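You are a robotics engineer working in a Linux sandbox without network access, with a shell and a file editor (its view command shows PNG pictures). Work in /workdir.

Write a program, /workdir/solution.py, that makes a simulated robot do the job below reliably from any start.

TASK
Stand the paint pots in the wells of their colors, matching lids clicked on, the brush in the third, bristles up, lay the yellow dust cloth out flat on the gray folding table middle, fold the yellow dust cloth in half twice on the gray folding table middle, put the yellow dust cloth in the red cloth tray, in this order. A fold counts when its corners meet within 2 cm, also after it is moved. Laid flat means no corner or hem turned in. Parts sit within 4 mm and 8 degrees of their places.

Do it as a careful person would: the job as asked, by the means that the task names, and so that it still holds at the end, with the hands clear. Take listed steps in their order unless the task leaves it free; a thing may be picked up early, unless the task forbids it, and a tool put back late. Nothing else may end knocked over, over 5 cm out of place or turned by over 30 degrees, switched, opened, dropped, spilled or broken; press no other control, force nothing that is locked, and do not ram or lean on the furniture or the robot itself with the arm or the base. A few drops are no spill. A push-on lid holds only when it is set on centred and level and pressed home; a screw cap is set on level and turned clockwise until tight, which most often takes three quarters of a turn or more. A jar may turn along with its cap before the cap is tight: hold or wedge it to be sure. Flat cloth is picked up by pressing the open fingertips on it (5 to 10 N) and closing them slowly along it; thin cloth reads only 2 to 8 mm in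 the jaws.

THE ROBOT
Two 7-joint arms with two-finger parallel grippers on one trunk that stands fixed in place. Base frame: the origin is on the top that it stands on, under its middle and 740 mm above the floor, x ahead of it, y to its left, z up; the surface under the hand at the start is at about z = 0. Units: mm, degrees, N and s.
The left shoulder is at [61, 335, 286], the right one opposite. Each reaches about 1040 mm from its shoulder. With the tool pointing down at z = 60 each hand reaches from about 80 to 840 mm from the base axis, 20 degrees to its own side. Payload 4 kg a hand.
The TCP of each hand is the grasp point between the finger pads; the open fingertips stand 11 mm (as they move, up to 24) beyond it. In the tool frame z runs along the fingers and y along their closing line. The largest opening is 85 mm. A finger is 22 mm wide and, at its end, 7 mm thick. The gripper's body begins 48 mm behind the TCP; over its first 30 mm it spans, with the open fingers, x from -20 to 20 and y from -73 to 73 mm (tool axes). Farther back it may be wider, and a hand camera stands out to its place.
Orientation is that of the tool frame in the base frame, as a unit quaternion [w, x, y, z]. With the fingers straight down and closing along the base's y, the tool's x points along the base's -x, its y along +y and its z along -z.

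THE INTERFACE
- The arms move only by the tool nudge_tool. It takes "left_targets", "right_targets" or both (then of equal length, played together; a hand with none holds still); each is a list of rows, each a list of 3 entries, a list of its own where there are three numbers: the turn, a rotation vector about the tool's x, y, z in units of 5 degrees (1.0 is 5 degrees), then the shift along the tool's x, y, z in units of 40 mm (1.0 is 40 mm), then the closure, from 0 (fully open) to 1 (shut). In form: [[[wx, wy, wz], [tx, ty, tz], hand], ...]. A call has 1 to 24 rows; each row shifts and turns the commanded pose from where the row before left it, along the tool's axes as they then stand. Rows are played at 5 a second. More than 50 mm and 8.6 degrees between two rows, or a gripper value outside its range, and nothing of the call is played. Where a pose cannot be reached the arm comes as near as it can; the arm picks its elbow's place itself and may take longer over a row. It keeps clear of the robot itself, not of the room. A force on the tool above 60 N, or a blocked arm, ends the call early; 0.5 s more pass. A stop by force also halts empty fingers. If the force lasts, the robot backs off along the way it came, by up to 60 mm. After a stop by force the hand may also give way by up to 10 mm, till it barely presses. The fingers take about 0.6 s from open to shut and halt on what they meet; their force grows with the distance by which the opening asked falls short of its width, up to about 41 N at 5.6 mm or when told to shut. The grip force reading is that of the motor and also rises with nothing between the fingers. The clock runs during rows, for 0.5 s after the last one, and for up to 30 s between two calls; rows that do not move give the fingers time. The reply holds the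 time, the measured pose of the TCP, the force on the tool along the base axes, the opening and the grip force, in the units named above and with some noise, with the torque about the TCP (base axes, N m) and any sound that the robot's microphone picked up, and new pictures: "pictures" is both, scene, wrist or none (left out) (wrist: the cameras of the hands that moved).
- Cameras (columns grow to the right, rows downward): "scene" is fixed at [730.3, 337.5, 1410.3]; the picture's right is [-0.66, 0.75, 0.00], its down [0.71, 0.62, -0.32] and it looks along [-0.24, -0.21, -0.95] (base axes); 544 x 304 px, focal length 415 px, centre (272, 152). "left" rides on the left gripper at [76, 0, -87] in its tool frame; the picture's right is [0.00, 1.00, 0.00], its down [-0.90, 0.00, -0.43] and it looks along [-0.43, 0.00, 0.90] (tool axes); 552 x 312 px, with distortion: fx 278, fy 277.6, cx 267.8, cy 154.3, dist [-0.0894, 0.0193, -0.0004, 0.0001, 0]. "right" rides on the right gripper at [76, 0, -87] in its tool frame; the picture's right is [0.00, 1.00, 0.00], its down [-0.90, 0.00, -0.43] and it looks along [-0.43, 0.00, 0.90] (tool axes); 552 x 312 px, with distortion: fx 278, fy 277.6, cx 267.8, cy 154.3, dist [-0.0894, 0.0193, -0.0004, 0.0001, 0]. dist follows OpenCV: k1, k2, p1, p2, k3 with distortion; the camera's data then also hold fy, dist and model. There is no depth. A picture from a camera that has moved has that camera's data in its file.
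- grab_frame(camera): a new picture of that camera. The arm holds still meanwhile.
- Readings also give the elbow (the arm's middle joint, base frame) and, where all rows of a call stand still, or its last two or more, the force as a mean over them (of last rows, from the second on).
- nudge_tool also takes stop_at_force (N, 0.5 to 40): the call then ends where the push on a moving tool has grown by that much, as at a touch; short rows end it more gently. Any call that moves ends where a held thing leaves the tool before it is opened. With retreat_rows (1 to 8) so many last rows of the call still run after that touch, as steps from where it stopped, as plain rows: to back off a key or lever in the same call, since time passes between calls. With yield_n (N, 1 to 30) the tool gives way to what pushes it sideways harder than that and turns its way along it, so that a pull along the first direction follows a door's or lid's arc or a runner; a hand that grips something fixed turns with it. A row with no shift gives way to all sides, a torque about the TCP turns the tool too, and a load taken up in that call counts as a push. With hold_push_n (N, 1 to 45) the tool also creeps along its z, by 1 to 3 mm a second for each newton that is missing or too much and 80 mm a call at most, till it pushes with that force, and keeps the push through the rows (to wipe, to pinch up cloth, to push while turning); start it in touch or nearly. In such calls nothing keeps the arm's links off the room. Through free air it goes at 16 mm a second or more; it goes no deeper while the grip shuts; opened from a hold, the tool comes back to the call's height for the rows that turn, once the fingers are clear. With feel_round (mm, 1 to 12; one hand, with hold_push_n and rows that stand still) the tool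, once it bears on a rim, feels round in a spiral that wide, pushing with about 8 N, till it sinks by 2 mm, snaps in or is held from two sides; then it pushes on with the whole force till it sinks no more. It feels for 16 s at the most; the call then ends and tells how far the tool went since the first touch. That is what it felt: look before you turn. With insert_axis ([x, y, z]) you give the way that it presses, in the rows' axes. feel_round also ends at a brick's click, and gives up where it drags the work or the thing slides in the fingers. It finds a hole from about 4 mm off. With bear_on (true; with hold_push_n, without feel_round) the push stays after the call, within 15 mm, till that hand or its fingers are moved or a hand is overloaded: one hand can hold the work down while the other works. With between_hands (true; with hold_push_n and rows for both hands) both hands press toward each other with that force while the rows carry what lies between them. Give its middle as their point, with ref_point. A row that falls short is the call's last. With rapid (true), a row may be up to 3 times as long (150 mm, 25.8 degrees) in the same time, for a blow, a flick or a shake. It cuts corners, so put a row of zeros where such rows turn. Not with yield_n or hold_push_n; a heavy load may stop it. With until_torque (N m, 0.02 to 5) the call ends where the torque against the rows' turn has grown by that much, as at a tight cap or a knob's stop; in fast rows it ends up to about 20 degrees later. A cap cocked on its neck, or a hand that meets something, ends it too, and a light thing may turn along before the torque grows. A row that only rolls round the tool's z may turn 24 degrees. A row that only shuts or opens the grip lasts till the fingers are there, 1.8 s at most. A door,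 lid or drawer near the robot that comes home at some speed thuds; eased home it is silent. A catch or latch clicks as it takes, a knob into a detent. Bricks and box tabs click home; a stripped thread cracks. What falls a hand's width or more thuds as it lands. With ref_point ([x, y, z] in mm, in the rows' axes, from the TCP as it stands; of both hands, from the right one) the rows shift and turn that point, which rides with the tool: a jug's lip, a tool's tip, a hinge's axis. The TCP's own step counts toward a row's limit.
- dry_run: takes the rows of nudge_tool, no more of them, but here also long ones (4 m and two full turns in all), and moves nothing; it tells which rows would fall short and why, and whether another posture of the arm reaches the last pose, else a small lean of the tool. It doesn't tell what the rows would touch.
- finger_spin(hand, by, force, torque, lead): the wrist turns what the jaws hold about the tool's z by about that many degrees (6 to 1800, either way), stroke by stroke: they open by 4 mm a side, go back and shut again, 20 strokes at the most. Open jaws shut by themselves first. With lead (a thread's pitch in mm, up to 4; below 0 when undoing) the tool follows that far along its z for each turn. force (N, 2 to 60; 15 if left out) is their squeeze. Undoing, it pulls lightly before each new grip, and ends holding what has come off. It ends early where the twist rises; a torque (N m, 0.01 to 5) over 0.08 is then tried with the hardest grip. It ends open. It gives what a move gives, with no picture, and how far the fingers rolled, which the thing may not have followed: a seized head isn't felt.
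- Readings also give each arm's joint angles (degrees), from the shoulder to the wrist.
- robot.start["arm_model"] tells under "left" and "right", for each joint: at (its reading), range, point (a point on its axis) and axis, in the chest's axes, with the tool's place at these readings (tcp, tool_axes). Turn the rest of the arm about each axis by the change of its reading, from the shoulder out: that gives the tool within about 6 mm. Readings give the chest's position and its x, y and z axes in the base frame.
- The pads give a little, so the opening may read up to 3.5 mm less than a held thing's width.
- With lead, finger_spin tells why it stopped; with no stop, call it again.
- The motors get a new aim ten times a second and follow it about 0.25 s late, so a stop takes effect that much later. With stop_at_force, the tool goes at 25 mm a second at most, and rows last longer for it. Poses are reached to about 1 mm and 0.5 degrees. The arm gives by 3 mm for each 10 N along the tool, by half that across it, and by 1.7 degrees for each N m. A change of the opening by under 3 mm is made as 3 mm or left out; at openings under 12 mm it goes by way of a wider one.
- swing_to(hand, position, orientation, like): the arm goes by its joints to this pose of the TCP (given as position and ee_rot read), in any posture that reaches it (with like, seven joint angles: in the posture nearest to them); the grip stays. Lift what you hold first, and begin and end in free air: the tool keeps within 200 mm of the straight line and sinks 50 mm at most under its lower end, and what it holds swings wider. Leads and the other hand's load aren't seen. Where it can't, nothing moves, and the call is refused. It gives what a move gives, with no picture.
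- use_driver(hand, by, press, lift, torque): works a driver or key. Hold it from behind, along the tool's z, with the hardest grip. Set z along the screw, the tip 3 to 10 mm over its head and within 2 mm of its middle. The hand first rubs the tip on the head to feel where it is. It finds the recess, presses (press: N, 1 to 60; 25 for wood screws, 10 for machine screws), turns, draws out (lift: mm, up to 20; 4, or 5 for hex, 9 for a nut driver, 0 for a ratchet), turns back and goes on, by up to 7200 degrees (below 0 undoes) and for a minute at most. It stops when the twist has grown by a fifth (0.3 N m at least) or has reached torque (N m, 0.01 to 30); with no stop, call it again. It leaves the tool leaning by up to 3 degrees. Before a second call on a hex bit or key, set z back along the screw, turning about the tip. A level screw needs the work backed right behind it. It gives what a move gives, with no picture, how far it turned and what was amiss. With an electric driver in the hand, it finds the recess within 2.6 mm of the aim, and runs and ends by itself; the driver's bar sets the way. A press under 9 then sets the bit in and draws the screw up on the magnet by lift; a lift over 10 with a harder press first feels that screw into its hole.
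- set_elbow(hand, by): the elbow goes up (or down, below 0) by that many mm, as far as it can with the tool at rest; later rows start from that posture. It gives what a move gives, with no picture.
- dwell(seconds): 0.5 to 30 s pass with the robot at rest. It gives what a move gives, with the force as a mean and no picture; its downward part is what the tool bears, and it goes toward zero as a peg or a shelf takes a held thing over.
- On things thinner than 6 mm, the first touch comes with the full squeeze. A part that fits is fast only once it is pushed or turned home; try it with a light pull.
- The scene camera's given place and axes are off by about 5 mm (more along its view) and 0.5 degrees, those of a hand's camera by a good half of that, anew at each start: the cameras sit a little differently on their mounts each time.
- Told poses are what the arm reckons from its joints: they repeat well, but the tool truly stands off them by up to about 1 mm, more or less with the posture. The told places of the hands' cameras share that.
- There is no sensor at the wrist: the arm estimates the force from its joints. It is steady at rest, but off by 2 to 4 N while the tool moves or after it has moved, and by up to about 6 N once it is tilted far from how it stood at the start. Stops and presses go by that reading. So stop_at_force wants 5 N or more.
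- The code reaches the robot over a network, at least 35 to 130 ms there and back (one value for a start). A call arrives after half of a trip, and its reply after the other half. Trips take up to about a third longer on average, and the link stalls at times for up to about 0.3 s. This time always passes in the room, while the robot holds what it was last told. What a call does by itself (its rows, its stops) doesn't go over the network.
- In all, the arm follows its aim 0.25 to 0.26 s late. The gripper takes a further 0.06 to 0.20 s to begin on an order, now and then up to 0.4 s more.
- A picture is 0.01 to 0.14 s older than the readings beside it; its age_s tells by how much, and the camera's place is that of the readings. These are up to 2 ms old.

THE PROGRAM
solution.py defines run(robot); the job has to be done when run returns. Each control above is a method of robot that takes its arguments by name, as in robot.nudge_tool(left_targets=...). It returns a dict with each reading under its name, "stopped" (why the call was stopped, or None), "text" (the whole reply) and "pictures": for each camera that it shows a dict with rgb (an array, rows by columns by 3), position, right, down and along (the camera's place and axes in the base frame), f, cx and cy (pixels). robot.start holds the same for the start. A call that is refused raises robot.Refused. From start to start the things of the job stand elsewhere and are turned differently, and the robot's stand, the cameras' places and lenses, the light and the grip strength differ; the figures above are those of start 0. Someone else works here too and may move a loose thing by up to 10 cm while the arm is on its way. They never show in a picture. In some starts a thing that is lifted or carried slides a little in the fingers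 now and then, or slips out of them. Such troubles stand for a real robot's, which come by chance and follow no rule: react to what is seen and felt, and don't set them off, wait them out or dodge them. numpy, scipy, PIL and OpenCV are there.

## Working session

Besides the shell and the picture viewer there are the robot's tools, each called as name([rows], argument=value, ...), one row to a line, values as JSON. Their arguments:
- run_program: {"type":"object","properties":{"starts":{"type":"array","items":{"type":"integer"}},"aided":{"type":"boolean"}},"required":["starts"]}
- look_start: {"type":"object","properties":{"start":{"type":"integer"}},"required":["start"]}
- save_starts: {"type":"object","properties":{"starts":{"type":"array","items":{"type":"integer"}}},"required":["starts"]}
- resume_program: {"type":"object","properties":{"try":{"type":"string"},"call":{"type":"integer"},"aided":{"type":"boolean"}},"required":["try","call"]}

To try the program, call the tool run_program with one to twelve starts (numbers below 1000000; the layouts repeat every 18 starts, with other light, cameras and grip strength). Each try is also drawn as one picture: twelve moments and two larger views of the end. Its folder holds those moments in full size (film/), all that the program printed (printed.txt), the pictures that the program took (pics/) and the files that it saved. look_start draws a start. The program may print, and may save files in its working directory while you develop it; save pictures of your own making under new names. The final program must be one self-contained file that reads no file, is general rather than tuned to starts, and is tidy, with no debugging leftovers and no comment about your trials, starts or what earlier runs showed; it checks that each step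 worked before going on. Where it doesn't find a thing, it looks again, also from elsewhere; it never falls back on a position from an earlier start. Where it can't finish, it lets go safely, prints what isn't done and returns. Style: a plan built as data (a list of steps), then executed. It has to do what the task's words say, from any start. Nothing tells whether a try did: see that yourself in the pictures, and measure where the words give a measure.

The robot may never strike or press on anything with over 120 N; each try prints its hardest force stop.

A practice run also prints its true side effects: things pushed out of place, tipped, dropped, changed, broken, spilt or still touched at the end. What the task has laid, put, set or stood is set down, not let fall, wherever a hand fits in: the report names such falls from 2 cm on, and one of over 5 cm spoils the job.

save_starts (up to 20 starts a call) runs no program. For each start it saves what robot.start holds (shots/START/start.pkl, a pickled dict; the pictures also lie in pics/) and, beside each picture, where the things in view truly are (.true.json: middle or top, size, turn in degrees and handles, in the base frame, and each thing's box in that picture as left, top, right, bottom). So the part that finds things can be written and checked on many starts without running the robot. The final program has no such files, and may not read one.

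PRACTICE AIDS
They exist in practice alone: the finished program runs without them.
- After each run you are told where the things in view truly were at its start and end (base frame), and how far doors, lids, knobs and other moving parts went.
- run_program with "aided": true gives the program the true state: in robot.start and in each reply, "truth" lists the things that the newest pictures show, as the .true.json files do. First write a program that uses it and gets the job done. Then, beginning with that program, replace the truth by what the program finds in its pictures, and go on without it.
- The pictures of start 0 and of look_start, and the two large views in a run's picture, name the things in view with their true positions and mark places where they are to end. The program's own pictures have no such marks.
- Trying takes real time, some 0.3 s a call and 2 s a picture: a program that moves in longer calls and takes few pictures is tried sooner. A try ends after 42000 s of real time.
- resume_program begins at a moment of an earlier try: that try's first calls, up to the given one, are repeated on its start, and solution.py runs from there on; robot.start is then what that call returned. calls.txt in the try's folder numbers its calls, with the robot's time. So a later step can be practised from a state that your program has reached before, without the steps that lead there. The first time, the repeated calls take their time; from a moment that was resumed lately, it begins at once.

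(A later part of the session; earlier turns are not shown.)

```bash
cd /workdir; python3 t_stroke.py 025 | awk '$5==243 || NR==1' | cut -d' ' -f2-4,6-
```

```text
start hand corner deficit frontHigher yawErr sideLean tipz Fu Fz tip-corner(u) aside read
81 l 2 41 -9.2 13 -19 3.4 -1.5 3.9 -24 8 2.3
65 r 2 -1 -4.0 15 -5 1.7 -0.6 3.5 -25 3 2.8
70 r 1 6 -2.3 0 4 1.7 0.4 7.3 -33 6 2.4
57 l 2 0 -2.2 0 1 2.5 -1.1 4.7 -26 1 2.7
81 l 2 6 -2.2 0 -3 1.1 -2.9 6.9 -29 10 2.3
57 r 3 0 -1.9 0 1 2.4 1.7 4.7 -34 8 2.3
77 l 0 27 -0.6 0 0 2.1 -3.2 5.5 -22 0 2.8
70 r 2 37 -0.4 1 0 2.5 -2.7 5.1 -18 13 2.8
81 r 3 0 -0.4 0 0 1.6 -3.4 5.9 -33 3 2.3
62 r 3 5 -0.3 0 0 1.5 -2.5 8.0 -32 10 2.5
54 l 3 193 -0.2 0 0 0.2 -3.5 8.3 86 257 2.9
62 l 3 19 -0.2 0 0 1.2 1.6 0.1 -21 8 2.5
62 l 0 14 -0.2 -15 0 3.5 -1.8 -0.5 -16 5 1.9
65 r 2 28 -0.2 0 0 2.3 -0.7 6.0 -37 27 2.8
65 l 3 2 -0.2 0 0 0.8 -3.3 6.8 -29 11 2.8
67 r 1 1 -0.2 0 0 1.6 -2.2 6.5 -32 0 3.2
69 r 1 3 -0.2 0 0 1.2 -2.8 5.5 -49 5 2.7
77 r 1 2 -0.2 0 0 1.6 -3.6 7.1 -30 9 2.4
81 r 3 1 -0.2 0 0 1.6 -3.3 5.3 -29 12 2.3
57 r 1 1 -0.1 0 0 2.1 -3.2 6.0 -29 11 2.7
62 r 1 1 -0.1 1 0 1.3 -2.6 4.9 -25 7 2.5
67 l 0 1 -0.1 -1 -1 1.8 -1.6 5.7 -31 9 2.9
69 r 2 86 -0.1 0 0 2.5 -0.8 2.5 -35 9 3.5
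69 l 3 61 -0.1 0 0 2.2 -1.5 4.2 -33 5 2.7
70 l 3 101 -0.1 0 0 1.8 -0.6 1.2 29 36 3.2
70 r 2 -1 -0.1 0 0 1.7 -2.0 6.7 -30 10 2.4
78 r 2 83 -0.1 0 0 1.4 -1.4 5.3 -21 15 2.5
54 r 0 1 -0.0 0 0 2.0 -2.5 4.4 -29 7 2.9
57 r 2 4 0.0 0 -2 2.2 -4.2 6.5 -29 11 2.3
57 r 2 2 0.0 0 0 1.9 -3.6 5.7 -30 2 2.3
61 l 1 6 0.0 0 0 1.8 -1.3 4.1 -25 4 2.3
61 l 1 2 -0.0 0 0 1.7 -1.3 6.7 -28 11 2.7
61 l 1 2 0.0 0 0 1.8 -2.3 7.1 -29 7 2.7
65 l 3 5 -0.0 1 0 0.7 -3.7 5.4 -46 18 1.6
70 l 3 3 -0.0 0 0 1.6 -1.5 8.2 -28 12 2.8
70 r 2 -2 0.0 0 0 1.6 -1.8 7.6 -30 7 2.8
70 l 3 3 -0.0 0 0 1.7 -2.5 6.3 -30 1 2.8
77 r 1 0 -0.0 0 0 1.5 -2.4 6.5 -28 14 2.4
77 l 0 -1 0.0 0 -1 1.7 -3.1 6.3 -33 4 2.4
78 l 3 1 0.0 0 0 1.9 -1.5 7.2 -26 10 2.9
57 l 3 2 0.1 0 0 1.9 -1.4 5.4 -26 3 2.3
57 l 3 6 0.1 0 0 1.4 -0.5 6.8 -26 1 2.3
62 r 1 2 0.1 0 2 1.7 -2.9 8.1 -34 4 3.1
62 l 3 0 0.1 0 0 1.1 -2.1 6.6 -29 10 2.5
69 r 2 1 0.1 0 0 1.5 -0.5 9.3 -28 11 2.7
78 l 3 0 0.1 0 0 1.9 -3.3 6.2 -30 17 2.9
67 l 3 8 0.2 1 1 1.9 -2.0 7.3 -27 11 2.4
69 l 3 4 0.2 0 0 1.8 -1.3 5.8 -28 5 2.7
78 l 3 1 0.2 0 0 2.0 -1.9 6.5 -28 5 2.9
78 l 3 0 0.2 1 0 1.9 -1.1 3.4 -23 6 2.9
57 r 2 3 0.3 0 0 2.3 1.0 4.8 -29 7 2.3
62 r 2 5 0.3 0 -1 1.7 -2.5 7.2 -28 7 2.5
62 r 2 2 0.3 0 -1 1.5 -2.0 7.8 -28 1 2.8
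67 l 3 24 0.3 1 1 1.8 -3.2 7.8 -63 5 1.9
62 l 0 14 0.7 0 0 1.7 -3.0 7.8 -18 9 2.5
67 r 2 25 1.1 0 -3 2.4 -1.8 6.1 -22 2 2.4
57 l 0 13 1.6 0 -17 5.1 -0.6 6.8 -20 4 2.3
70 l 1 3 2.9 -1 20 6.2 -1.9 6.3 -27 13 2.8
57 l 3 8 4.5 -1 13 6.5 1.0 5.0 -20 2 2.3
62 l 2 6 4.7 0 -16 6.9 -1.3 7.4 -24 1 2.5
65 r 0 12 4.7 -2 19 6.9 -2.8 5.2 -26 25 2.5
69 l 0 19 11.3 -1 8 9.0 -3.6 8.0 -17 13 2.7
77 l 2 9 17.7 -1 6 35.6 0.7 -0.3 -58 10 2.8
77 r 3 4 25.8 0 -1 16.9 0.1 0.0 -51 3 2.4
```

```bash
cd /workdir; grep -B14 -A3 "PRINT lay the cloth" runs/025_start58/log.txt | cut -c1-200; echo ------; grep -B22 -A1 "PRINT lay the cloth" runs/025_start54/log.txt | cut -c1-200; echo -----; awk '/^EV 396 pinch/,/^EV 443 see/' runs/025_start77/log.txt | grep -A2 -E "glide|set_down" | grep -v "^--" | cut -c1-200 | tail -32
```

```text
     l 516.6 53.8 289.7 -20.5 24.0 -9.1 84.9 | err -0.5 0.4 0.9 -0.5 | F -2.9 0.7 -0.8 | T 0.08 0.70 0.04 | q 26 16 -11 97 14 43 -24
[157.8] look<lay_flat<execute rows 1 real 4  
     l 516.9 54.4 289.6 -20.2 24.0 -9.0 84.9 | err -0.2 1.0 0.8 -0.2 | F -3.2 0.6 -0.4 | T 0.25 0.77 -0.07 | q 26 16 -11 97 14 43 -24
SHOT 33 look<lay_flat<execute CLOTH [[306, 220, 1], [190, 243, 1], [138, 98, 2], [353, 108, 1]] open 0.31 top 66.0
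[160.8] go<travel<look rows 11 real 11  
     l 126.8 123.3 368.3 -0.4 25.9 -0.3 84.9 | err -0.5 3.3 -0.5 -0.4 | F -1.9 -1.1 -0.1 | T 0.33 0.53 0.07 | q 59 -16 -34 111 17 83 -94
[162.5] ELBOW  left [ 59. -16. -34. 111.  17.  83. -94.] -> [  83.  -13.  -18.  111.   21.   86. -102.]
[163.2] look<see<g rows 1 real 3  
     l 127.1 122.8 368.3 -0.5 25.8 -0.3 84.9 | err 0.3 -0.5 0.0 -0.1 | F -2.4 0.8 0.0 | T -0.12 0.53 0.23 | q 83 -13 -18 111 21 86 -102
SHOT 34 look<see<g CLOTH [[306, 220, 1], [190, 243, 1], [138, 98, 2], [353, 108, 1]] open 0.31 top 66.0
EV 163 see [234,146,149,179] worst 54 | n34 open 0.31 top 66 z [1,1,2,1] 03:121 12:154 01:118 23:215 02:208 13:212
[175.8] go<travel<hover rows 24 real 36  stopped in row 24 (left hand): the arm was blocked (hand on the other arm); the commanded pose is now the meas
     l 221.3 142.3 155.1 -6.0 -12.6 4.8 40.5 | err -72.4 57.5 0.2 -1.3 | F -2.2 -0.2 0.5 | T 0.06 0.36 -0.02 | q 56 15 16 125 -10 54 -27
     r 193.8 17.9 168.1 125.9 0.0 -5.0 40.0 | err 25.4 -95.3 13.2 -13.1 | F -1.0 1.4 1.5 | T 0.02 -0.15 -0.11 | q 69 22 -2 108 3 55 53
PRINT lay the cloth out flat: the way is barred: stopped in row 24 (left hand): the arm was blocked (hand on the other arm); the commanded pose is now the measured one
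[178.5] go<travel<look rows 10 real 7  
     l 518.6 49.1 284.2 -20.0 23.2 -8.0 84.9 | err 0.5 -1.8 -4.6 -0.0 | F -2.3 1.1 -0.5 | T -0.06 0.45 0.10 | q 49 17 19 96 0 43 -12
[179.3] look<lay_flat<execute rows 1 real 2  
------
[335.6] set_down<lay<spread rows 3 real 19 {'hold_push_n': 7} 
     l 130.9 229.5 30.1 105.0 -19.0 19.5 2.5 | err -1.1 1.0 -1.6 0.1 | F 1.5 -3.5 2.5 | T 0.03 -0.04 0.17 | q 50 38 1 141 -4 29 -150
     r 205.9 -72.0 25.6 105.0 -0.2 -0.7 2.9 | err -0.5 0.7 -3.5 -0.0 | F -1.0 3.8 5.7 | T -0.19 0.24 -0.08 | q 44 35 -22 133 42 19 2
[337.6] slide_jaws<set_down<lay rows 7 real 25 {'hold_push_n': 7} 
     l 92.2 222.6 31.0 105.2 -18.9 20.3 44.5 | err -1.0 3.2 2.3 0.2 | F 1.4 -1.3 4.4 | T -0.25 0.27 0.19 | q 57 38 -2 144 -9 26 -154
     r 168.0 -86.1 23.2 105.0 -0.0 -1.1 44.5 | err -0.2 -4.0 0.7 -0.0 | F 1.6 -1.3 7.7 | T -0.04 0.22 -0.05 | q 54 33 -17 138 43 14 -6
[339.1] play_out<_outed<set_down rows 4 real 9  
     l 91.9 223.3 129.6 104.9 -19.0 20.3 44.1 | err 0.2 0.2 -0.1 -0.3 | F 1.4 -1.8 2.1 | T -0.09 0.38 0.20 | q 59 16 1 139 -7 52 -157
     r 167.9 -86.0 122.2 105.0 -0.1 -1.2 44.5 | err -0.1 0.1 1.3 -0.0 | F 0.3 1.8 -0.1 | T 0.07 -0.33 0.07 | q 32 19 -42 132 22 37 15
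[339.9] travel<see<g rows 1 real 2  
     r 167.9 -86.5 152.3 105.0 -0.0 -1.1 44.5 | err -0.1 -0.4 0.6 0.0 | F -1.0 1.4 -0.8 | T -0.22 -0.20 0.05 | q 27 14 -46 129 16 43 21
[345.1] go<travel<see rows 15 real 12  
     l 413.6 448.4 256.9 4.6 -0.3 -0.2 44.1 | err 3.6 -1.6 -3.1 -0.4 | F -0.7 -0.5 0.8 | T 0.20 0.05 0.20 | q -42 14 -29 102 7 66 6
     r 420.5 -350.6 260.6 4.9 -0.5 -0.1 44.5 | err 0.5 -0.6 0.6 -0.1 | F -0.8 -0.2 -0.5 | T -0.09 0.11 -0.02 | q 5 10 10 104 -2 66 10
[349.3] go<travel<look rows 14 real 13  
     l 121.8 71.1 370.0 15.0 24.7 6.7 85.1 | err 0.7 0.3 1.2 -0.0 | F 3.7 0.8 2.0 | T -0.02 -0.56 0.09 | q -15 -42 -62 100 -14 88 -60
[351.9] ELBOW ASTRAY left [-15. -42. -62. 100. -14.  88. -60.] -> [   5.   -6.  -88.  100.   18.   88. -110.]
[359.6] SWING real 28 
     l 410.3 449.8 260.4 5.3 -0.2 -0.2 85.1 | err 0.3 -0.2 0.4 0.3 | F 0.7 0.0 0.7 | T -0.00 0.04 0.30 | q -21 12 -2 102 0 66 13
[363.4] go<swing_round<travel rows 12 real 14  
     l 119.8 72.2 366.7 14.7 24.9 6.6 85.1 | err -1.3 1.4 -2.1 -0.3 | F 2.6 1.1 1.3 | T -0.18 -0.44 0.25 | q -15 -44 -60 101 -16 88 -58
[366.1] ELBOW ASTRAY left [-15. -44. -60. 101. -16.  88. -58.] -> [   5.   -9.  -86.  101.   16.   87. -107.]
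PRINT lay the cloth out flat: the way is barred: an arm fell short
[371.1] go<travel<look rows 10 real 9  
-----
[409.2] play_out<_outed<glide rows 15 real 42  
     l 32.4 170.7 326.8 -150.2 -1.4 3.1 2.8 | err -0.8 0.3 0.8 -0.2 | F 5.1 2.2 0.2 | T -0.17 0.07 0.04 | q 74 -19 -14 117 -6 85 64
     r 250.7 293.7 324.8 30.2 1.4 12.3 2.4 | err -2.2 -0.2 -0.6 0.2 | F -3.0 -3.1 1.4 | T 0.12 -0.27 0.06 | q 76 41 12 46 -11 82 -37
[415.9] play_out<_outed<glide rows 18 real 73  
     l 177.9 -81.0 61.0 -149.9 16.9 -17.6 2.8 | err -4.8 13.6 11.7 0.1 | F 4.5 2.0 0.4 | T -0.23 0.02 0.12 | q -61 -44 -126 129 -92 21 158
     r 405.5 37.6 46.9 29.9 16.4 -33.0 2.4 | err 0.7 -0.8 -0.3 -0.1 | F -4.2 -0.9 2.1 | T 0.09 -0.02 -0.15 | q 75 60 23 73 11 70 -35
SHOT 54 glide CLOTH [[284, 272, 1], [43, 139, 1], [181, -108, 34], [430, 15, 22]] open 0.88 top 53.0
EV 416 glide [2.8, 2.4] | n54 open 0.88 top 53 z [1,1,34,22] 03:296 12:285 01:275 23:278
[416.7] play_out<_outed<set_down rows 9 real 12  
     l 177.1 -80.5 61.0 -149.9 16.9 -17.6 2.8 | err -9.8 19.2 31.3 0.1 | F 4.6 2.0 0.3 | T -0.15 -0.10 0.14 | q -61 -44 -126 129 -92 21 158
     r 404.0 38.2 40.9 29.7 16.4 -32.1 2.4 | err -4.2 8.5 11.4 -0.3 | F -4.0 -3.2 2.0 | T 0.27 0.10 -0.16 | q 75 60 23 74 11 68 -36
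[417.9] set_down<lay<spread rows 3 real 14 {'hold_push_n': 7} 
     l 177.0 -84.5 58.1 -149.7 16.6 -18.1 2.8 | err -0.1 -4.0 -2.9 0.1 | F 6.2 2.4 -0.2 | T -0.25 -0.07 -0.02 | q -61 -44 -126 129 -95 22 160
     r 405.4 35.0 36.1 29.6 16.2 -32.1 2.4 | err 1.4 -3.2 -4.8 -0.1 | F -5.7 -2.0 2.1 | T 0.15 -0.02 -0.13 | q 75 60 23 75 11 68 -36
[418.8] slide_jaws<set_down<lay rows 7 real 8 {'hold_push_n': 7} stopped in row 2 (left hand): the arm was blocked (forearm on the robot's body); the commanded pose is now the
     l 177.8 -82.8 57.5 -149.4 16.7 -17.8 19.6 | err -18.7 35.5 0.8 0.3 | F 0.1 -0.8 -0.3 | T -0.16 -0.03 0.06 | q -61 -44 -125 129 -94 21 159
     r 408.3 35.2 36.3 29.9 17.0 -31.7 20.3 | err -16.6 34.0 1.6 0.3 | F -0.6 -0.5 0.0 | T 0.08 0.29 -0.00 | q 75 60 23 76 11 67 -36
[420.2] play_out<_outed<set_down rows 4 real 6  
     l 177.5 -83.3 158.0 -149.4 16.5 -17.9 44.4 | err -0.3 -0.5 0.5 0.0 | F 1.2 -1.8 0.6 | T -0.45 0.09 0.21 | q -46 -38 -102 123 -58 34 127
     r 407.4 35.6 136.7 30.1 17.0 -31.5 44.4 | err -0.9 0.4 0.4 0.2 | F 0.0 -0.6 0.9 | T 0.30 0.12 -0.25 | q 76 51 24 73 13 77 -32
```

```bash
cd /workdir; sed -n 1,150p src/a_core.py; sed -n 1,75p src/e_parts.py
```

```text
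import contextlib
import dataclasses
import functools
import itertools
import math
import re

import cv2
import numpy as np
from scipy import ndimage, optimize
from scipy.spatial.transform import Rotation

FULL_OPEN = 85.0
CAMERA_TILT = 25.5
CAMERA_PLACE = np.array([76.0, 0.0, -87.0])
WRIST_TO_TCP = 309.5
GIVE = 0.3                      # mm that the arm gives along the tool for each newton


class Trouble(Exception):
    """A step cannot go on as planned."""


# ---------------------------------------------------------------- geometry
# A hand's pose is seven numbers: x, y, z of the TCP, the heading of the tool's x (the camera's side),
# the lean of the fingers toward the base's x and y, in degrees, and the opening.

def unit(v):
    v = np.asarray(v, float)
    return v / max(np.linalg.norm(v), 1e-9)


def apart(a, b):
    return float(np.linalg.norm(np.asarray(a)[:2] - np.asarray(b)[:2]))


def heading(degrees):
    return np.array([math.cos(math.radians(degrees)), math.sin(math.radians(degrees))])


def bearing(v):
    return math.degrees(math.atan2(v[1], v[0]))


def wrap(degrees, period=360.0):
    return (degrees + period / 2) % period - period / 2


def across(v):
    return np.array([-v[1], v[0]])


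def spun(v, degrees):
    """Vectors in the plane, turned anticlockwise."""
    c, s = heading(degrees)
    return np.asarray(v, float) @ np.array([[c, s], [-s, c]])


def pose(xy, z, yaw, lean=(0.0, 0.0), opening=FULL_OPEN):
    return np.array([xy[0], xy[1], z, yaw, lean[0], lean[1], opening], float)


def axes_of(p):
    """The tool's axes, as columns, for one pose or an array of poses."""
    flat = np.radians(np.reshape(p, (-1, 7))[:, 3:6])
    zero = np.zeros(len(flat))
    c, s = np.cos(flat[:, 0]), np.sin(flat[:, 0])
    upright = np.stack([c, s, zero, s, -c, zero, zero, zero, zero - 1], 1).reshape(-1, 3, 3)
    lean = Rotation.from_rotvec(np.c_[flat[:, 2], -flat[:, 1], zero]).as_matrix()
    return (lean @ upright).reshape(np.shape(p)[:-1] + (3, 3))


def pose_of(position, axes, near_yaw, opening):
    z = axes[:, 2]
    lean = unit(z[:2]) * math.degrees(math.acos(np.clip(-z[2], -1, 1)))
    upright = Rotation.from_rotvec([-lean[1], lean[0], 0.0], degrees=True).as_matrix() @ axes
    return pose(position, position[2], near_yaw + wrap(bearing(upright[:, 0]) - near_yaw), lean, opening)


def moved(p, dxy=(0.0, 0.0), dz=0.0, opening=None):
    p = p + np.array([dxy[0], dxy[1], dz, 0, 0, 0, 0.0])
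    if opening is not None:
        p[6] = opening
    return p


def tip_reach(opening):
    """How far the fingertips stand beyond the TCP at this opening."""
    return 24.0 - 0.935 * (56.94 - np.sqrt(57.15 ** 2 - (opening / 2 - 4.9) ** 2))


def tip_pose(xy, z, yaw, lean=(0.0, 0.0), opening=0.0):
    """The pose that puts the middle between the fingertips at this place."""
    return by_tips(pose(xy, z, yaw, lean, opening))


def by_tips(poses):
    """Poses given by the place of the fingertips, as poses of the TCP."""
    poses = np.array(poses)
    poses[..., :3] -= axes_of(poses)[..., 2] * tip_reach(poses[..., 6, None])
    return poses


def tip_of(p):
    return p[:3] + axes_of(p)[:, 2] * tip_reach(p[6])


def view_pose(xy, height, yaw, tilt=CAMERA_TILT, opening=FULL_OPEN):
    """The pose whose camera looks at this place from this height: straight down at the full tilt."""
    p = pose(np.asarray(xy)[:2] + heading(yaw) * height * math.tan(math.radians(CAMERA_TILT - tilt)),
             height, yaw, heading(yaw) * tilt, opening)
    p[:3] -= axes_of(p) @ CAMERA_PLACE
    return p


def rows_between(a, b, step=45.0, angle=8.0):
    d = b - a
    tilt, lean = math.hypot(d[4], d[5]), max(math.hypot(a[4], a[5]), math.hypot(b[4], b[5]))
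    return max(np.linalg.norm(d[:3]) / step, math.hypot(abs(d[3]) + tilt * lean / 120, tilt) / angle)


# ---------------------------------------------------------------- the arms

class Kinematics:
    """An arm's joints, worked for many postures at once."""

    def __init__(self, model, chest, chest_axes, sign):
        frame = np.array(chest_axes, float).T
        self.sign = sign
        self.rest = np.radians(model["at"])
        self.limits = np.array(model["range"], float)
        self.points = np.array(model["point"]) @ frame.T + chest
        self.axes = np.array([unit(a) for a in model["axis"]]) @ frame.T
        self.skews = np.array([np.cross(np.eye(3), a) for a in self.axes])
        self.tcp = frame @ model["tcp"] + chest
        self.tool = Rotation.from_matrix(frame @ np.array(model["tool_axes"]).T).as_matrix()
        self.foot, self.shoulder = self.points[0], self.points[1]
        self.upper = np.linalg.norm(self.points[3] - self.points[1])
        self.fore = np.linalg.norm(self.points[5] - self.points[3])

    def forward(self, q):
        """For each posture: the TCP, the tool's axes, and each joint's point and axis."""
        rot, shift = np.tile(np.eye(3), (len(q), 1, 1)), np.zeros((len(q), 3))
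        points, axes = np.empty((len(q), 7, 3)), np.empty((len(q), 7, 3))
        for i, skew in enumerate(self.skews):
            points[:, i], axes[:, i] = rot @ self.points[i] + shift, rot @ self.axes[i]
            angle = (q[:, i] - self.rest[i])[:, None, None]
            rot = rot @ (np.eye(3) + np.sin(angle) * skew + (1 - np.cos(angle)) * (skew @ skew))
            shift = points[:, i] - rot @ self.points[i]
        return rot @ self.tcp + shift, rot @ self.tool, points, axes


# ---------------------------------------------------------------- looking about

SURVEY = (((430, 330), 450, 0), ((640, 300), 450, 0), ((540, 20), 430, -20))
FURTHER = (((560, 440), 340, 30), ((700, 160), 340, -10), ((340, 400), 340, 20), ((400, 130), 340, -20),
           ((700, 420), 340, 10), ((480, -120), 380, -40), ((260, 60), 400, -20))
HALF_TABLE = np.array([540.0, 450.0])


class Scene:
    """What the left hand's camera has shown of the table and the things on it."""

    def __init__(self, body):
        self.body, self.hand = body, body.left
        self.mount, self.gray = np.zeros(6), None
        self.holder, self.tray = Holder(), Tray()
        self.parts = {part.name: part for part in (
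            Pot("cream pot", "cream"), Pot("green pot", "green"), Lid("cream lid", "cream"), Lid("green lid", "green"),
            Brush("brush", "handle"))}
        self.seated, self.heap, self.middle = [], [], None
        body.things = self.blocks

    def blocks(self, without=()):
        things = [thing for thing in (self.holder, self.tray, *self.parts.values()) if thing not in without]
        return [piece for thing in things if thing.xy is not None for piece in thing.blocks] + self.heap

    def shoot(self, hand=None):
        hand = hand or self.hand
        picture = self.body.robot.grab_frame(camera=hand.side)["pictures"][hand.side]
        view = View(picture, hand.opening, self.mount * (hand is self.hand), np.ones(3) if self.gray is None else self.gray)
        if self.gray is None:
            colours = view.plan(0, view.place, 150, 5)[1].reshape(-1, 3)
            shade, red, blue = np.median(colours, 0)
            self.gray = np.exp(shade + np.array([red, 0, blue]))
            view.balance(self.gray)
        return view

    def look(self, xy, height, yaw=None, tilt=CAMERA_TILT, ahead=0.0):
        """A picture from above with this place so far ahead of its middle, taken in an easy pose near the one asked for."""
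        hand = self.hand
        yaw = hand.outward(xy) / 2 if yaw is None else yaw
        options = np.array(list(itertools.product((0, -25, 25, -50, 50, -80, 80), (0, -8, 8, -16, 16, -24), (0, -40))))
        poses = np.array([view_pose(xy[:2] - heading(yaw + turn) * ahead, height + lower, yaw + turn, tilt + more)
                          for turn, more, lower in options])
        costs = self.body.rate({hand: poses[:, None]}) + ((options / [50, 12, 40]) ** 2).sum(1)
        self.body.travel({hand: poses[np.argmin(costs)]})
        self.body.play(Path(hand).wait(1))
        return self.shoot()

    def follow_holder(self, view):
        seen = self.holder.find(view)
        for part in self.seated if seen else ():
            part.xy = self.holder.well(part.colour)
        return seen

    def assign(self, parts, views, near, reach, foot=0.0):
        """Seeks these parts round a place, no two of them on one spot; gives those that were found."""
        grid = np.mgrid[-reach:reach:4.0, -reach:reach:4.0].reshape(2, -1).T + near[:2]
        taken = [piece for thing in (self.holder, *self.parts.values()) if thing not in parts and thing.xy is not None
                 and not (foot and thing is self.holder) for piece in thing.blocks]
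        grid = grid[plan_gap(grid, np.array(taken)).min(1) > 6] if taken else grid
        options = [[(score, xy) for score, xy in sightings(part, views, grid, foot) if score > part.LEAST_MATCH]
                   + [(0.0, None)] for part in parts]

        def worth(choice):
            places = [xy for _, xy in choice if xy is not None]
            return sum(score for score, _ in choice) - any(apart(a, b) < 32 for a, b in itertools.combinations(places, 2))

        found = []
        for part, (_, xy) in zip(parts, max(itertools.product(*options), key=worth)):
            if xy is not None:
                part.xy, part.foot = xy, foot
                found.append(part)
        return found
```

```bash
cd /workdir; wc -l src/*.py; cat src/h_work.py
```

```text
   254 src/a_core.py
   346 src/b_plan.py
   183 src/c_sight.py
   280 src/d_things.py
    58 src/dev.py
    68 src/dev2.py
   376 src/e_parts.py
   151 src/f_sheet.py
   377 src/g_cloth.py
   288 src/h_work.py
    63 src/i_main.py
    94 src/x1.py
   126 src/x10.py
    83 src/x11.py
     9 src/x12.py
     4 src/x13.py
    77 src/x2.py
   127 src/x3.py
    85 src/x4.py
   135 src/x5.py
   183 src/x6.py
    17 src/x7.py
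     5 src/x8.py
   127 src/x9.py
  3516 total


# ---------------------------------------------------------------- the steps with the cloth
# A folded cloth's outline is kept in one order. Folded once: an open corner, the two ends of the crease, the other open
# corner. Folded twice: the second crease's open end, the cloth's centre, the first crease's ends, the corners that meet.

HALF, QUARTER = np.array([274.0, 167.0]), np.array([168.0, 139.0])


def ordered(quad, like):
    """The corners of a four-sided figure in the order of those of a like one."""
    orders = [np.roll(quad[::step], shift, 0) for step in (1, -1) for shift in range(4)]
    return min(orders, key=lambda order: ((order - order.mean(0) - like + like.mean(0)) ** 2).sum())


class ClothWork:
    """Spreading, folding and stowing the cloth; each step ends with a look at what it has done."""
    QUARTER_LIMITS = (12, 12, 10)
    SECOND_LEAN = (-12, -24, -34, -38, -38, -38, -38)
    OVERHANG, FACE_LEAN, TRAY_LEAN = 34.0, 70.0, 25.0

    def __init__(self, scene):
        self.scene, self.body, self.handler = scene, scene.body, ClothHandler(scene)
        self.near, self.corners, self.first_fold = None, None, None
        self.loose = None                                   # where the top layer of a folded cloth can be taken, and the way in
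        self.awkward = []                                   # where the cloth has lain flat but could not be folded
        self.misses, self.creased = 0, False
        self.random = np.random.default_rng(0)

    def see(self, height, corners=None, z=2.0):
        """The cloth from above, whole if it can be had; it is sought all over the table if need be."""
        body, scene, yaw = self.body, self.scene, 0.0
        if corners is not None:
            self.near, yaw = corners.mean(0), np.clip(wrap(box_round(corners)[1] + 90, 180), -60, 60)
        if rows_between(body.right.aim, body.rest_pose(body.right)) > 0.5:
            body.travel({body.right: body.rest_pose(body.right)})
        spots, sheet = [spot[0] for spot in SURVEY + FURTHER], None
        for attempt in range(len(spots)):
            view = scene.look(self.near, height, yaw, ahead=0.17 * height)
            try:
                sheet = Sheet(view, self.near, z=z)
            except Trouble:
                self.near, height = np.array(spots[attempt], float), 500
                continue
            self.near = sheet.centre
            if sheet.whole or attempt >= 3:
                return sheet
            height, yaw = min(height + 50, 560), (yaw, 30, -30)[attempt]
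        raise Trouble("the cloth was not found")

    # ------------------------------------------------------------ spreading

    @staticmethod
    def corner_grip(corner, side):
        """The pinch near a corner that closes along its first or its second side."""
        along, turn = corner.sides[side], (1, -1)[side]
        angle = np.clip((corner.sides[1] - corner.sides[0]) % 360, 30, 90)
        depth = 30 + 12 / math.tan(math.radians(angle))
        return Grip(corner.xy + heading(along) * depth + heading(along + 90 * turn) * 12, along, 40, 15, slant=45 * turn)

    def edge_hold(self, grips, span, body):
        """The hold by two points of the cloth's edge. The wider they are apart, the less hangs below them."""
        length = min(np.prod(CLOTH) / (span + 29), CLOTH[0] + 10)
        return Lay(grips, span, length - 49, 30, max(span + 27, CLOTH[1] - 30), body, nearest=230,
                   lean=(Lay.LEAN / 2, Lay.LEAN, Lay.LEAN, Lay.LEAN, 0, 0), strict=6,
                   then=lambda flight: [self.first_hold(flight.shape, 6.0)],
                   after=lambda flight: 15 * sum(abs(ordered(quad, flight.shape) - flight.shape).max() < 50 for quad in self.awkward))

    def corner_holds(self, sheet, luck):
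        """Ways to hang the cloth by a hem or by one corner, each with its promise, the most promising first."""
        holds = []
        for (worth, a, b, length), sides in itertools.product(sheet.hems(), ((1, 0), (0, 0), (1, 1))):
            grips, askew = [self.corner_grip(a, sides[0]), self.corner_grip(b, sides[1])], sides != (1, 0)
            holds.append((worth * 0.45 ** askew, self.edge_hold(grips, length - 29 - 18 * askew, bearing(b.xy - a.xy) + 90)))
        for corner, side in itertools.product(sheet.corners()[:6], (0, 1)):
            grip = self.corner_grip(corner, side)
            holds.append((0.005 + 0.03 * corner.trust,
                          Lay([grip], 0, math.hypot(*CLOTH) - 45, 30, 200, grip.heading + grip.slant, stray=3, nearest=280)))
        return sorted(((worth * self.random.uniform(luck, 1), hold) for worth, hold in holds), key=lambda pair: -pair[0])

    def spread(self, sheet, luck):
        """Lifts the cloth and lays it down anew; gives its corners as they are meant to lie, or None."""
        handler, least, flight = self.handler, math.inf, None
        for worth, hold in self.corner_holds(sheet, luck):
            doubt = -25 * math.log(worth + 1e-9)
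            if doubt + 8 > least:
                break
            option = handler.plan(hold)
            if option and doubt + option.cost < least:
                least, flight = doubt + option.cost, option
        if not flight:
            raise Trouble("no corner of the cloth can be reached")
        return self.lay(flight, 9)

    def lay(self, flight, force):
        if self.handler.pinch(flight, force).min() < 1.6:
            return self.handler.put_back(flight, flight.hold.grips[0].opening + 2)
        self.loose = None
        self.handler.glide(flight)
        self.handler.set_down(flight)
        return flight.shape

    def unfold(self, attempt):
        """Opens a fold that is not true. A small, light pinch takes the top layer alone."""
        place, inward = self.loose
        grip = Grip(place + inward * (31, 46, 38)[attempt % 3], bearing(inward), 26 + 4 * attempt, slant=0.0)
        flight = self.handler.plan(Lay([grip], 0, 340, 40, 200, grip.heading, stray=3, nearest=280))
        return flight and self.lay(flight, 5 + attempt)

    def lay_flat(self):
        scene, shape = self.scene, None
        scene.heap = []
        self.near = scene.middle + (40, -30) if self.near is None else self.near
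        scene.tray.find(scene.look(scene.tray.xy, 400, -20, ahead=60))
        for attempt in range(14):
            sheet = self.see(480, shape)
            limits = (18, 14, 9) if self.creased else (5.5, 10, 7.5) if attempt < 4 else (8, 12, 8)
            if sheet.fits(CLOTH, *limits) and self.handler.outside(sheet.quad()) < 0.3:
                self.first_fold = self.handler.plan(self.first_hold(sheet.quad()))
                if self.first_fold and self.first_fold.cost < FORBIDDEN / 2:
                    return
                self.awkward.append(sheet.quad())
            if self.loose and sheet.folded and attempt < 3:
                shape = self.unfold(attempt)
            else:
                shape = self.spread(sheet, 1.0 if attempt < 2 and (shape is not None or not attempt) else 0.3)
        raise Trouble("the cloth does not come to lie flat")

    # ------------------------------------------------------------ folding

    @staticmethod
    def middle_hold(a, b, length, insets, opening=54.0, **how):
        """The hold by the two ends of a line across the middle of a cloth of this length."""
        line = unit(b - a)
        grips = [Grip(xy, bearing(line) + 90, opening, upright=7) for xy in (a + line * insets[0], b - line * insets[1])]
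        return Hold(grips, apart(a, b) - sum(insets) - 2, (length - opening) / 2, opening / 2 - 4, apart(a, b), **how)

    def first_hold(self, corners, wider=None):
        """The hold by the middles of the long sides.

        A hem is a little wider for having been pulled taut. It had better come on top, since it then goes the longer way
        round the second fold. If it is not measured, the hem between the first two corners is so much wider."""
        def second_holds(flight):
            half = flight.shape[[3, 0, 1, 2]]
            return [self.second_hold(spun(half - half.mean(0), turn) + half.mean(0) - (abs(turn) * 1.5, 0)) for turn in (0, -5, 5)]

        crosswise = apart(corners[1], corners[2]) > apart(corners[0], corners[1])
        corners = np.roll(corners, -int(crosswise), 0)
        wider = apart(corners[0], corners[3]) - apart(corners[1], corners[2]) if wider is None else wider * crosswise
        inset = (14, 17, 12)[self.misses % 3]
        return self.middle_hold(corners[:2].mean(0), corners[2:].mean(0), CLOTH[0], (inset, inset), lean=(-15, -34, -38),
                                rear=unit(corners[0] - corners[1]) * np.clip(wider, -8, 8), then=second_holds)

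    def second_hold(self, half):
        """The hold by the middles of the open side and of the crease."""
        def turn_to_edge(flight):
            corners = self.landed_quarter(flight)
            return (wrap(120 - bearing(corners[3] - corners[1])) / 110) ** 2

        return self.middle_hold(half[[0, 3]].mean(0), half[1:3].mean(0), CLOTH[1], (16, 14),
                                lean=self.SECOND_LEAN, after=turn_to_edge)

    @staticmethod
    def landed_quarter(flight):
        open_end = flight.part(-1)[0][0]
        first = apart(open_end, flight.shape[0]) < apart(open_end, flight.shape[1])
        return flight.shape[[0, 1, 2, 3] if first else [1, 0, 3, 2]]

    def wings(self, flight):
        """What each hand's camera sees of the pinched cloth: for either side, how far it reaches mostly, and at the most."""
        return np.array([wings(self.scene.shoot(hand), hand) for hand in flight.keys])

    def fold_once(self):
        flight = self.first_fold
        held, reaches = self.handler.pinch(flight, 9), self.wings(flight)[:, :, 1]
        if held.min() < 1.9 or np.any(abs(reaches[:, 0] - reaches[:, 1]) > 16):
            self.misses += 1
            self.handler.put_back(flight, 80)
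            raise Trouble("the middles of the cloth's sides could not be taken")
        self.handler.glide(flight)
        self.handler.let_go(flight)
        self.check_half(flight.shape[[3, 0, 1, 2]], 16)

    def check_half(self, corners, limit):
        """Looks at the cloth that is folded once: a layer that stands out makes it too long, or spoils its outline."""
        sheet = self.see(360, corners)
        self.corners = corners = ordered(sheet.quad(), corners)
        self.loose = corners[[0, 3]].mean(0), unit(corners[1] + corners[2] - corners[0] - corners[3])
        skew = abs(apart(*corners[:2]) - apart(*corners[2:]))
        if skew > limit - 1.5 or apart(corners[0], corners[3]) > HALF[0] + limit or not sheet.fits(HALF, limit + 4, 12, limit):
            raise Trouble("the first fold is not true")

    def press_crease(self):
        a, b = self.corners[1:3]
        line, outward = unit(b - a), unit(a + b - self.corners[0] - self.corners[3])
        self.handler.pat(np.linspace(a + line * 13, b - line * 13, 10) - outward * 7, outward)
        self.creased = True
        self.check_half(self.corners, 8)

    def take_both_layers(self):
        """Pinches the cloth that is folded once. Both layers are held if neither stays behind on the table."""
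        for _ in range(3):
            flight = self.handler.plan(self.second_hold(self.corners))
            if not flight:
                break
            held, reaches = self.handler.pinch(flight, 18), self.wings(flight)
            mostly, most = reaches[:, :, 0], reaches[:, :, 1]
            if held.min() > 2.8 and held.max() < 9.5 and not (
                    np.any(abs(mostly - 115) > 8) or np.any(abs(np.diff(mostly)) > 6.5) or np.any(most - mostly > 4)):
                return flight
            self.handler.put_back(flight, 80)
            a, b = (grip.xy for grip in flight.grips.values())
            self.handler.pat(np.linspace(a, b, 6), across(unit(b - a)))
            self.check_half(self.corners, 10)
        raise Trouble("both layers of the cloth could not be taken")

    def fold_again(self):
        flight = self.take_both_layers()
        self.handler.glide(flight)
        self.handler.let_go(flight)
        sheet = self.see(260, flight.shape, 3)
        self.corners = corners = ordered(sheet.quad(), self.landed_quarter(flight))
        self.loose = corners[0] + unit(corners[3] - corners[0]) * 45, unit(corners[1] - corners[0])
        if not sheet.fits(QUARTER, *self.QUARTER_LIMITS):
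            raise Trouble("the second fold is not true")

    # ------------------------------------------------------------ into the tray

    def slide_to_edge(self):
        """Slides the folded cloth till the corners that meet stand out over the table's left edge."""
        edge, shape = self.scene.middle[1] + HALF_TABLE[1], self.corners - self.corners[3]
        shape = spun(shape, 120 - bearing(-shape[1]))
        for short in (14, 0, 0, 0):
            goal = shape + (400, edge + self.OVERHANG - short)
            self.handler.drag(self.corners, goal)
            quad = ordered(self.see(260, goal, 3).quad(), goal)
            self.corners = spun(shape - shape[1], bearing(quad[0] - quad[1] + quad[3] - quad[2])
                                - bearing(shape[0] - shape[1] + shape[3] - shape[2])) + quad[1]
            if abs(self.corners[3, 1] - edge - self.OVERHANG) < 4:
                return
        raise Trouble("the cloth did not come to the table's edge")

    def tray_flight(self):
        """The hand's keys from the grip on the corners that meet, over the table and down into the tray."""
        tray, corners, hand = self.scene.tray, self.corners, self.body.left
        outward = unit(corners[3] - corners[1])
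        facing, edge = bearing(outward), self.scene.middle[1] + HALF_TABLE[1]
        grip = corners[3] - outward * (corners[3, 1] - edge - 11 * abs(outward[0]) - 4) / outward[1]
        drop, slant = apart(grip, corners[1]), wrap(facing - bearing(corners[3] - corners[2]))
        ways, costs = [], []
        for turn, side, hanging, landing in itertools.product(range(4), (-90, 90), (20, 32, 44), (self.TRAY_LEAN, 16)):
            yaw = tray.yaw + 90 * turn
            course = facing + wrap(yaw + slant - facing)
            ahead, slack = heading(course), (np.roll(tray.INSIDE, turn) - QUARTER) / 2
            end = tray.xy + ahead * (drop - math.hypot(*QUARTER) / 2) \
                - spun((slack - np.minimum(20, slack)) * np.sign(heading(slant)), yaw)
            rise = ((0, 4, self.FACE_LEAN), (5, 50, self.FACE_LEAN - 15), (50, 160, 40), (110, drop + 125, 20))
            glide = ((drop + 26, drop + 125, hanging), (drop + 26, drop + 50, hanging), (drop - 6, drop + 2, hanging),
                     (drop / 2 - 16, drop / 2 + 4, (hanging + landing) / 2), (18, 38, landing), (0, 12, landing))
            ways.append([tip_pose(grip - outward * back, z, facing + side, -outward * lean) for back, z, lean in rise]
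                        + [tip_pose(end - ahead * back, z, course + side, -ahead * lean) for back, z, lean in glide])
            costs.append(abs(hanging - 30) / 20 + (self.TRAY_LEAN - landing) / 2 + turn % 2)
        costs = self.body.rate({hand: np.array(ways)}) + costs
        if costs.min() >= FORBIDDEN:
            raise Trouble("no way into the tray")
        return np.array(ways[np.argmin(costs)]), outward

    def stow(self):
        body, hand, tray = self.body, self.body.left, self.scene.tray
        tray.find(self.scene.look(tray.xy, 400, -20, ahead=60))
        self.slide_to_edge()
        keys, outward = self.tray_flight()
        beside = moved(keys[0], outward * 55, opening=70)
        body.travel({hand: moved(beside, dz=135)})
        body.play_out(Path(hand).to(beside).to(moved(keys[0], opening=70), speed=70).wait(1))
        body.play_out(Path(hand).grip(14, 4).grip(0).wait(2))
        if hand.opening < 2.5:
            body.play_out(Path(hand).grip(70, 3).to(beside, speed=70).up(135))
            raise Trouble("the fingers missed the folded cloth")
        body.play_out(Path(hand).through([keys[1:3]], 110).through([keys[3:5]], 190).through([keys[5:6]], 120).wait(5))
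        body.play_out(Path(hand).through([keys[6:8]], 130).through([keys[8:]], 80).wait(1))
        axes, loose = axes_of(hand.aim), moved(hand.aim, opening=32)
        loose[:3] += axes[:, 1] * np.sign(axes[2, 1]) * 14
        body.play_out(Path(hand).to(loose, rows=3).wait(2))
        body.play_out(Path(hand).to(loose - np.r_[axes[:, 2] * 45, np.zeros(4)], speed=70).up(90))
        inside = rectangle(tray.xy, tray.yaw, *tray.INSIDE)
        if not self.see(280, inside, tray.FLOOR + 3).fits(QUARTER, 20, 20, 20):
            raise Trouble("the cloth does not lie folded in the tray")
```

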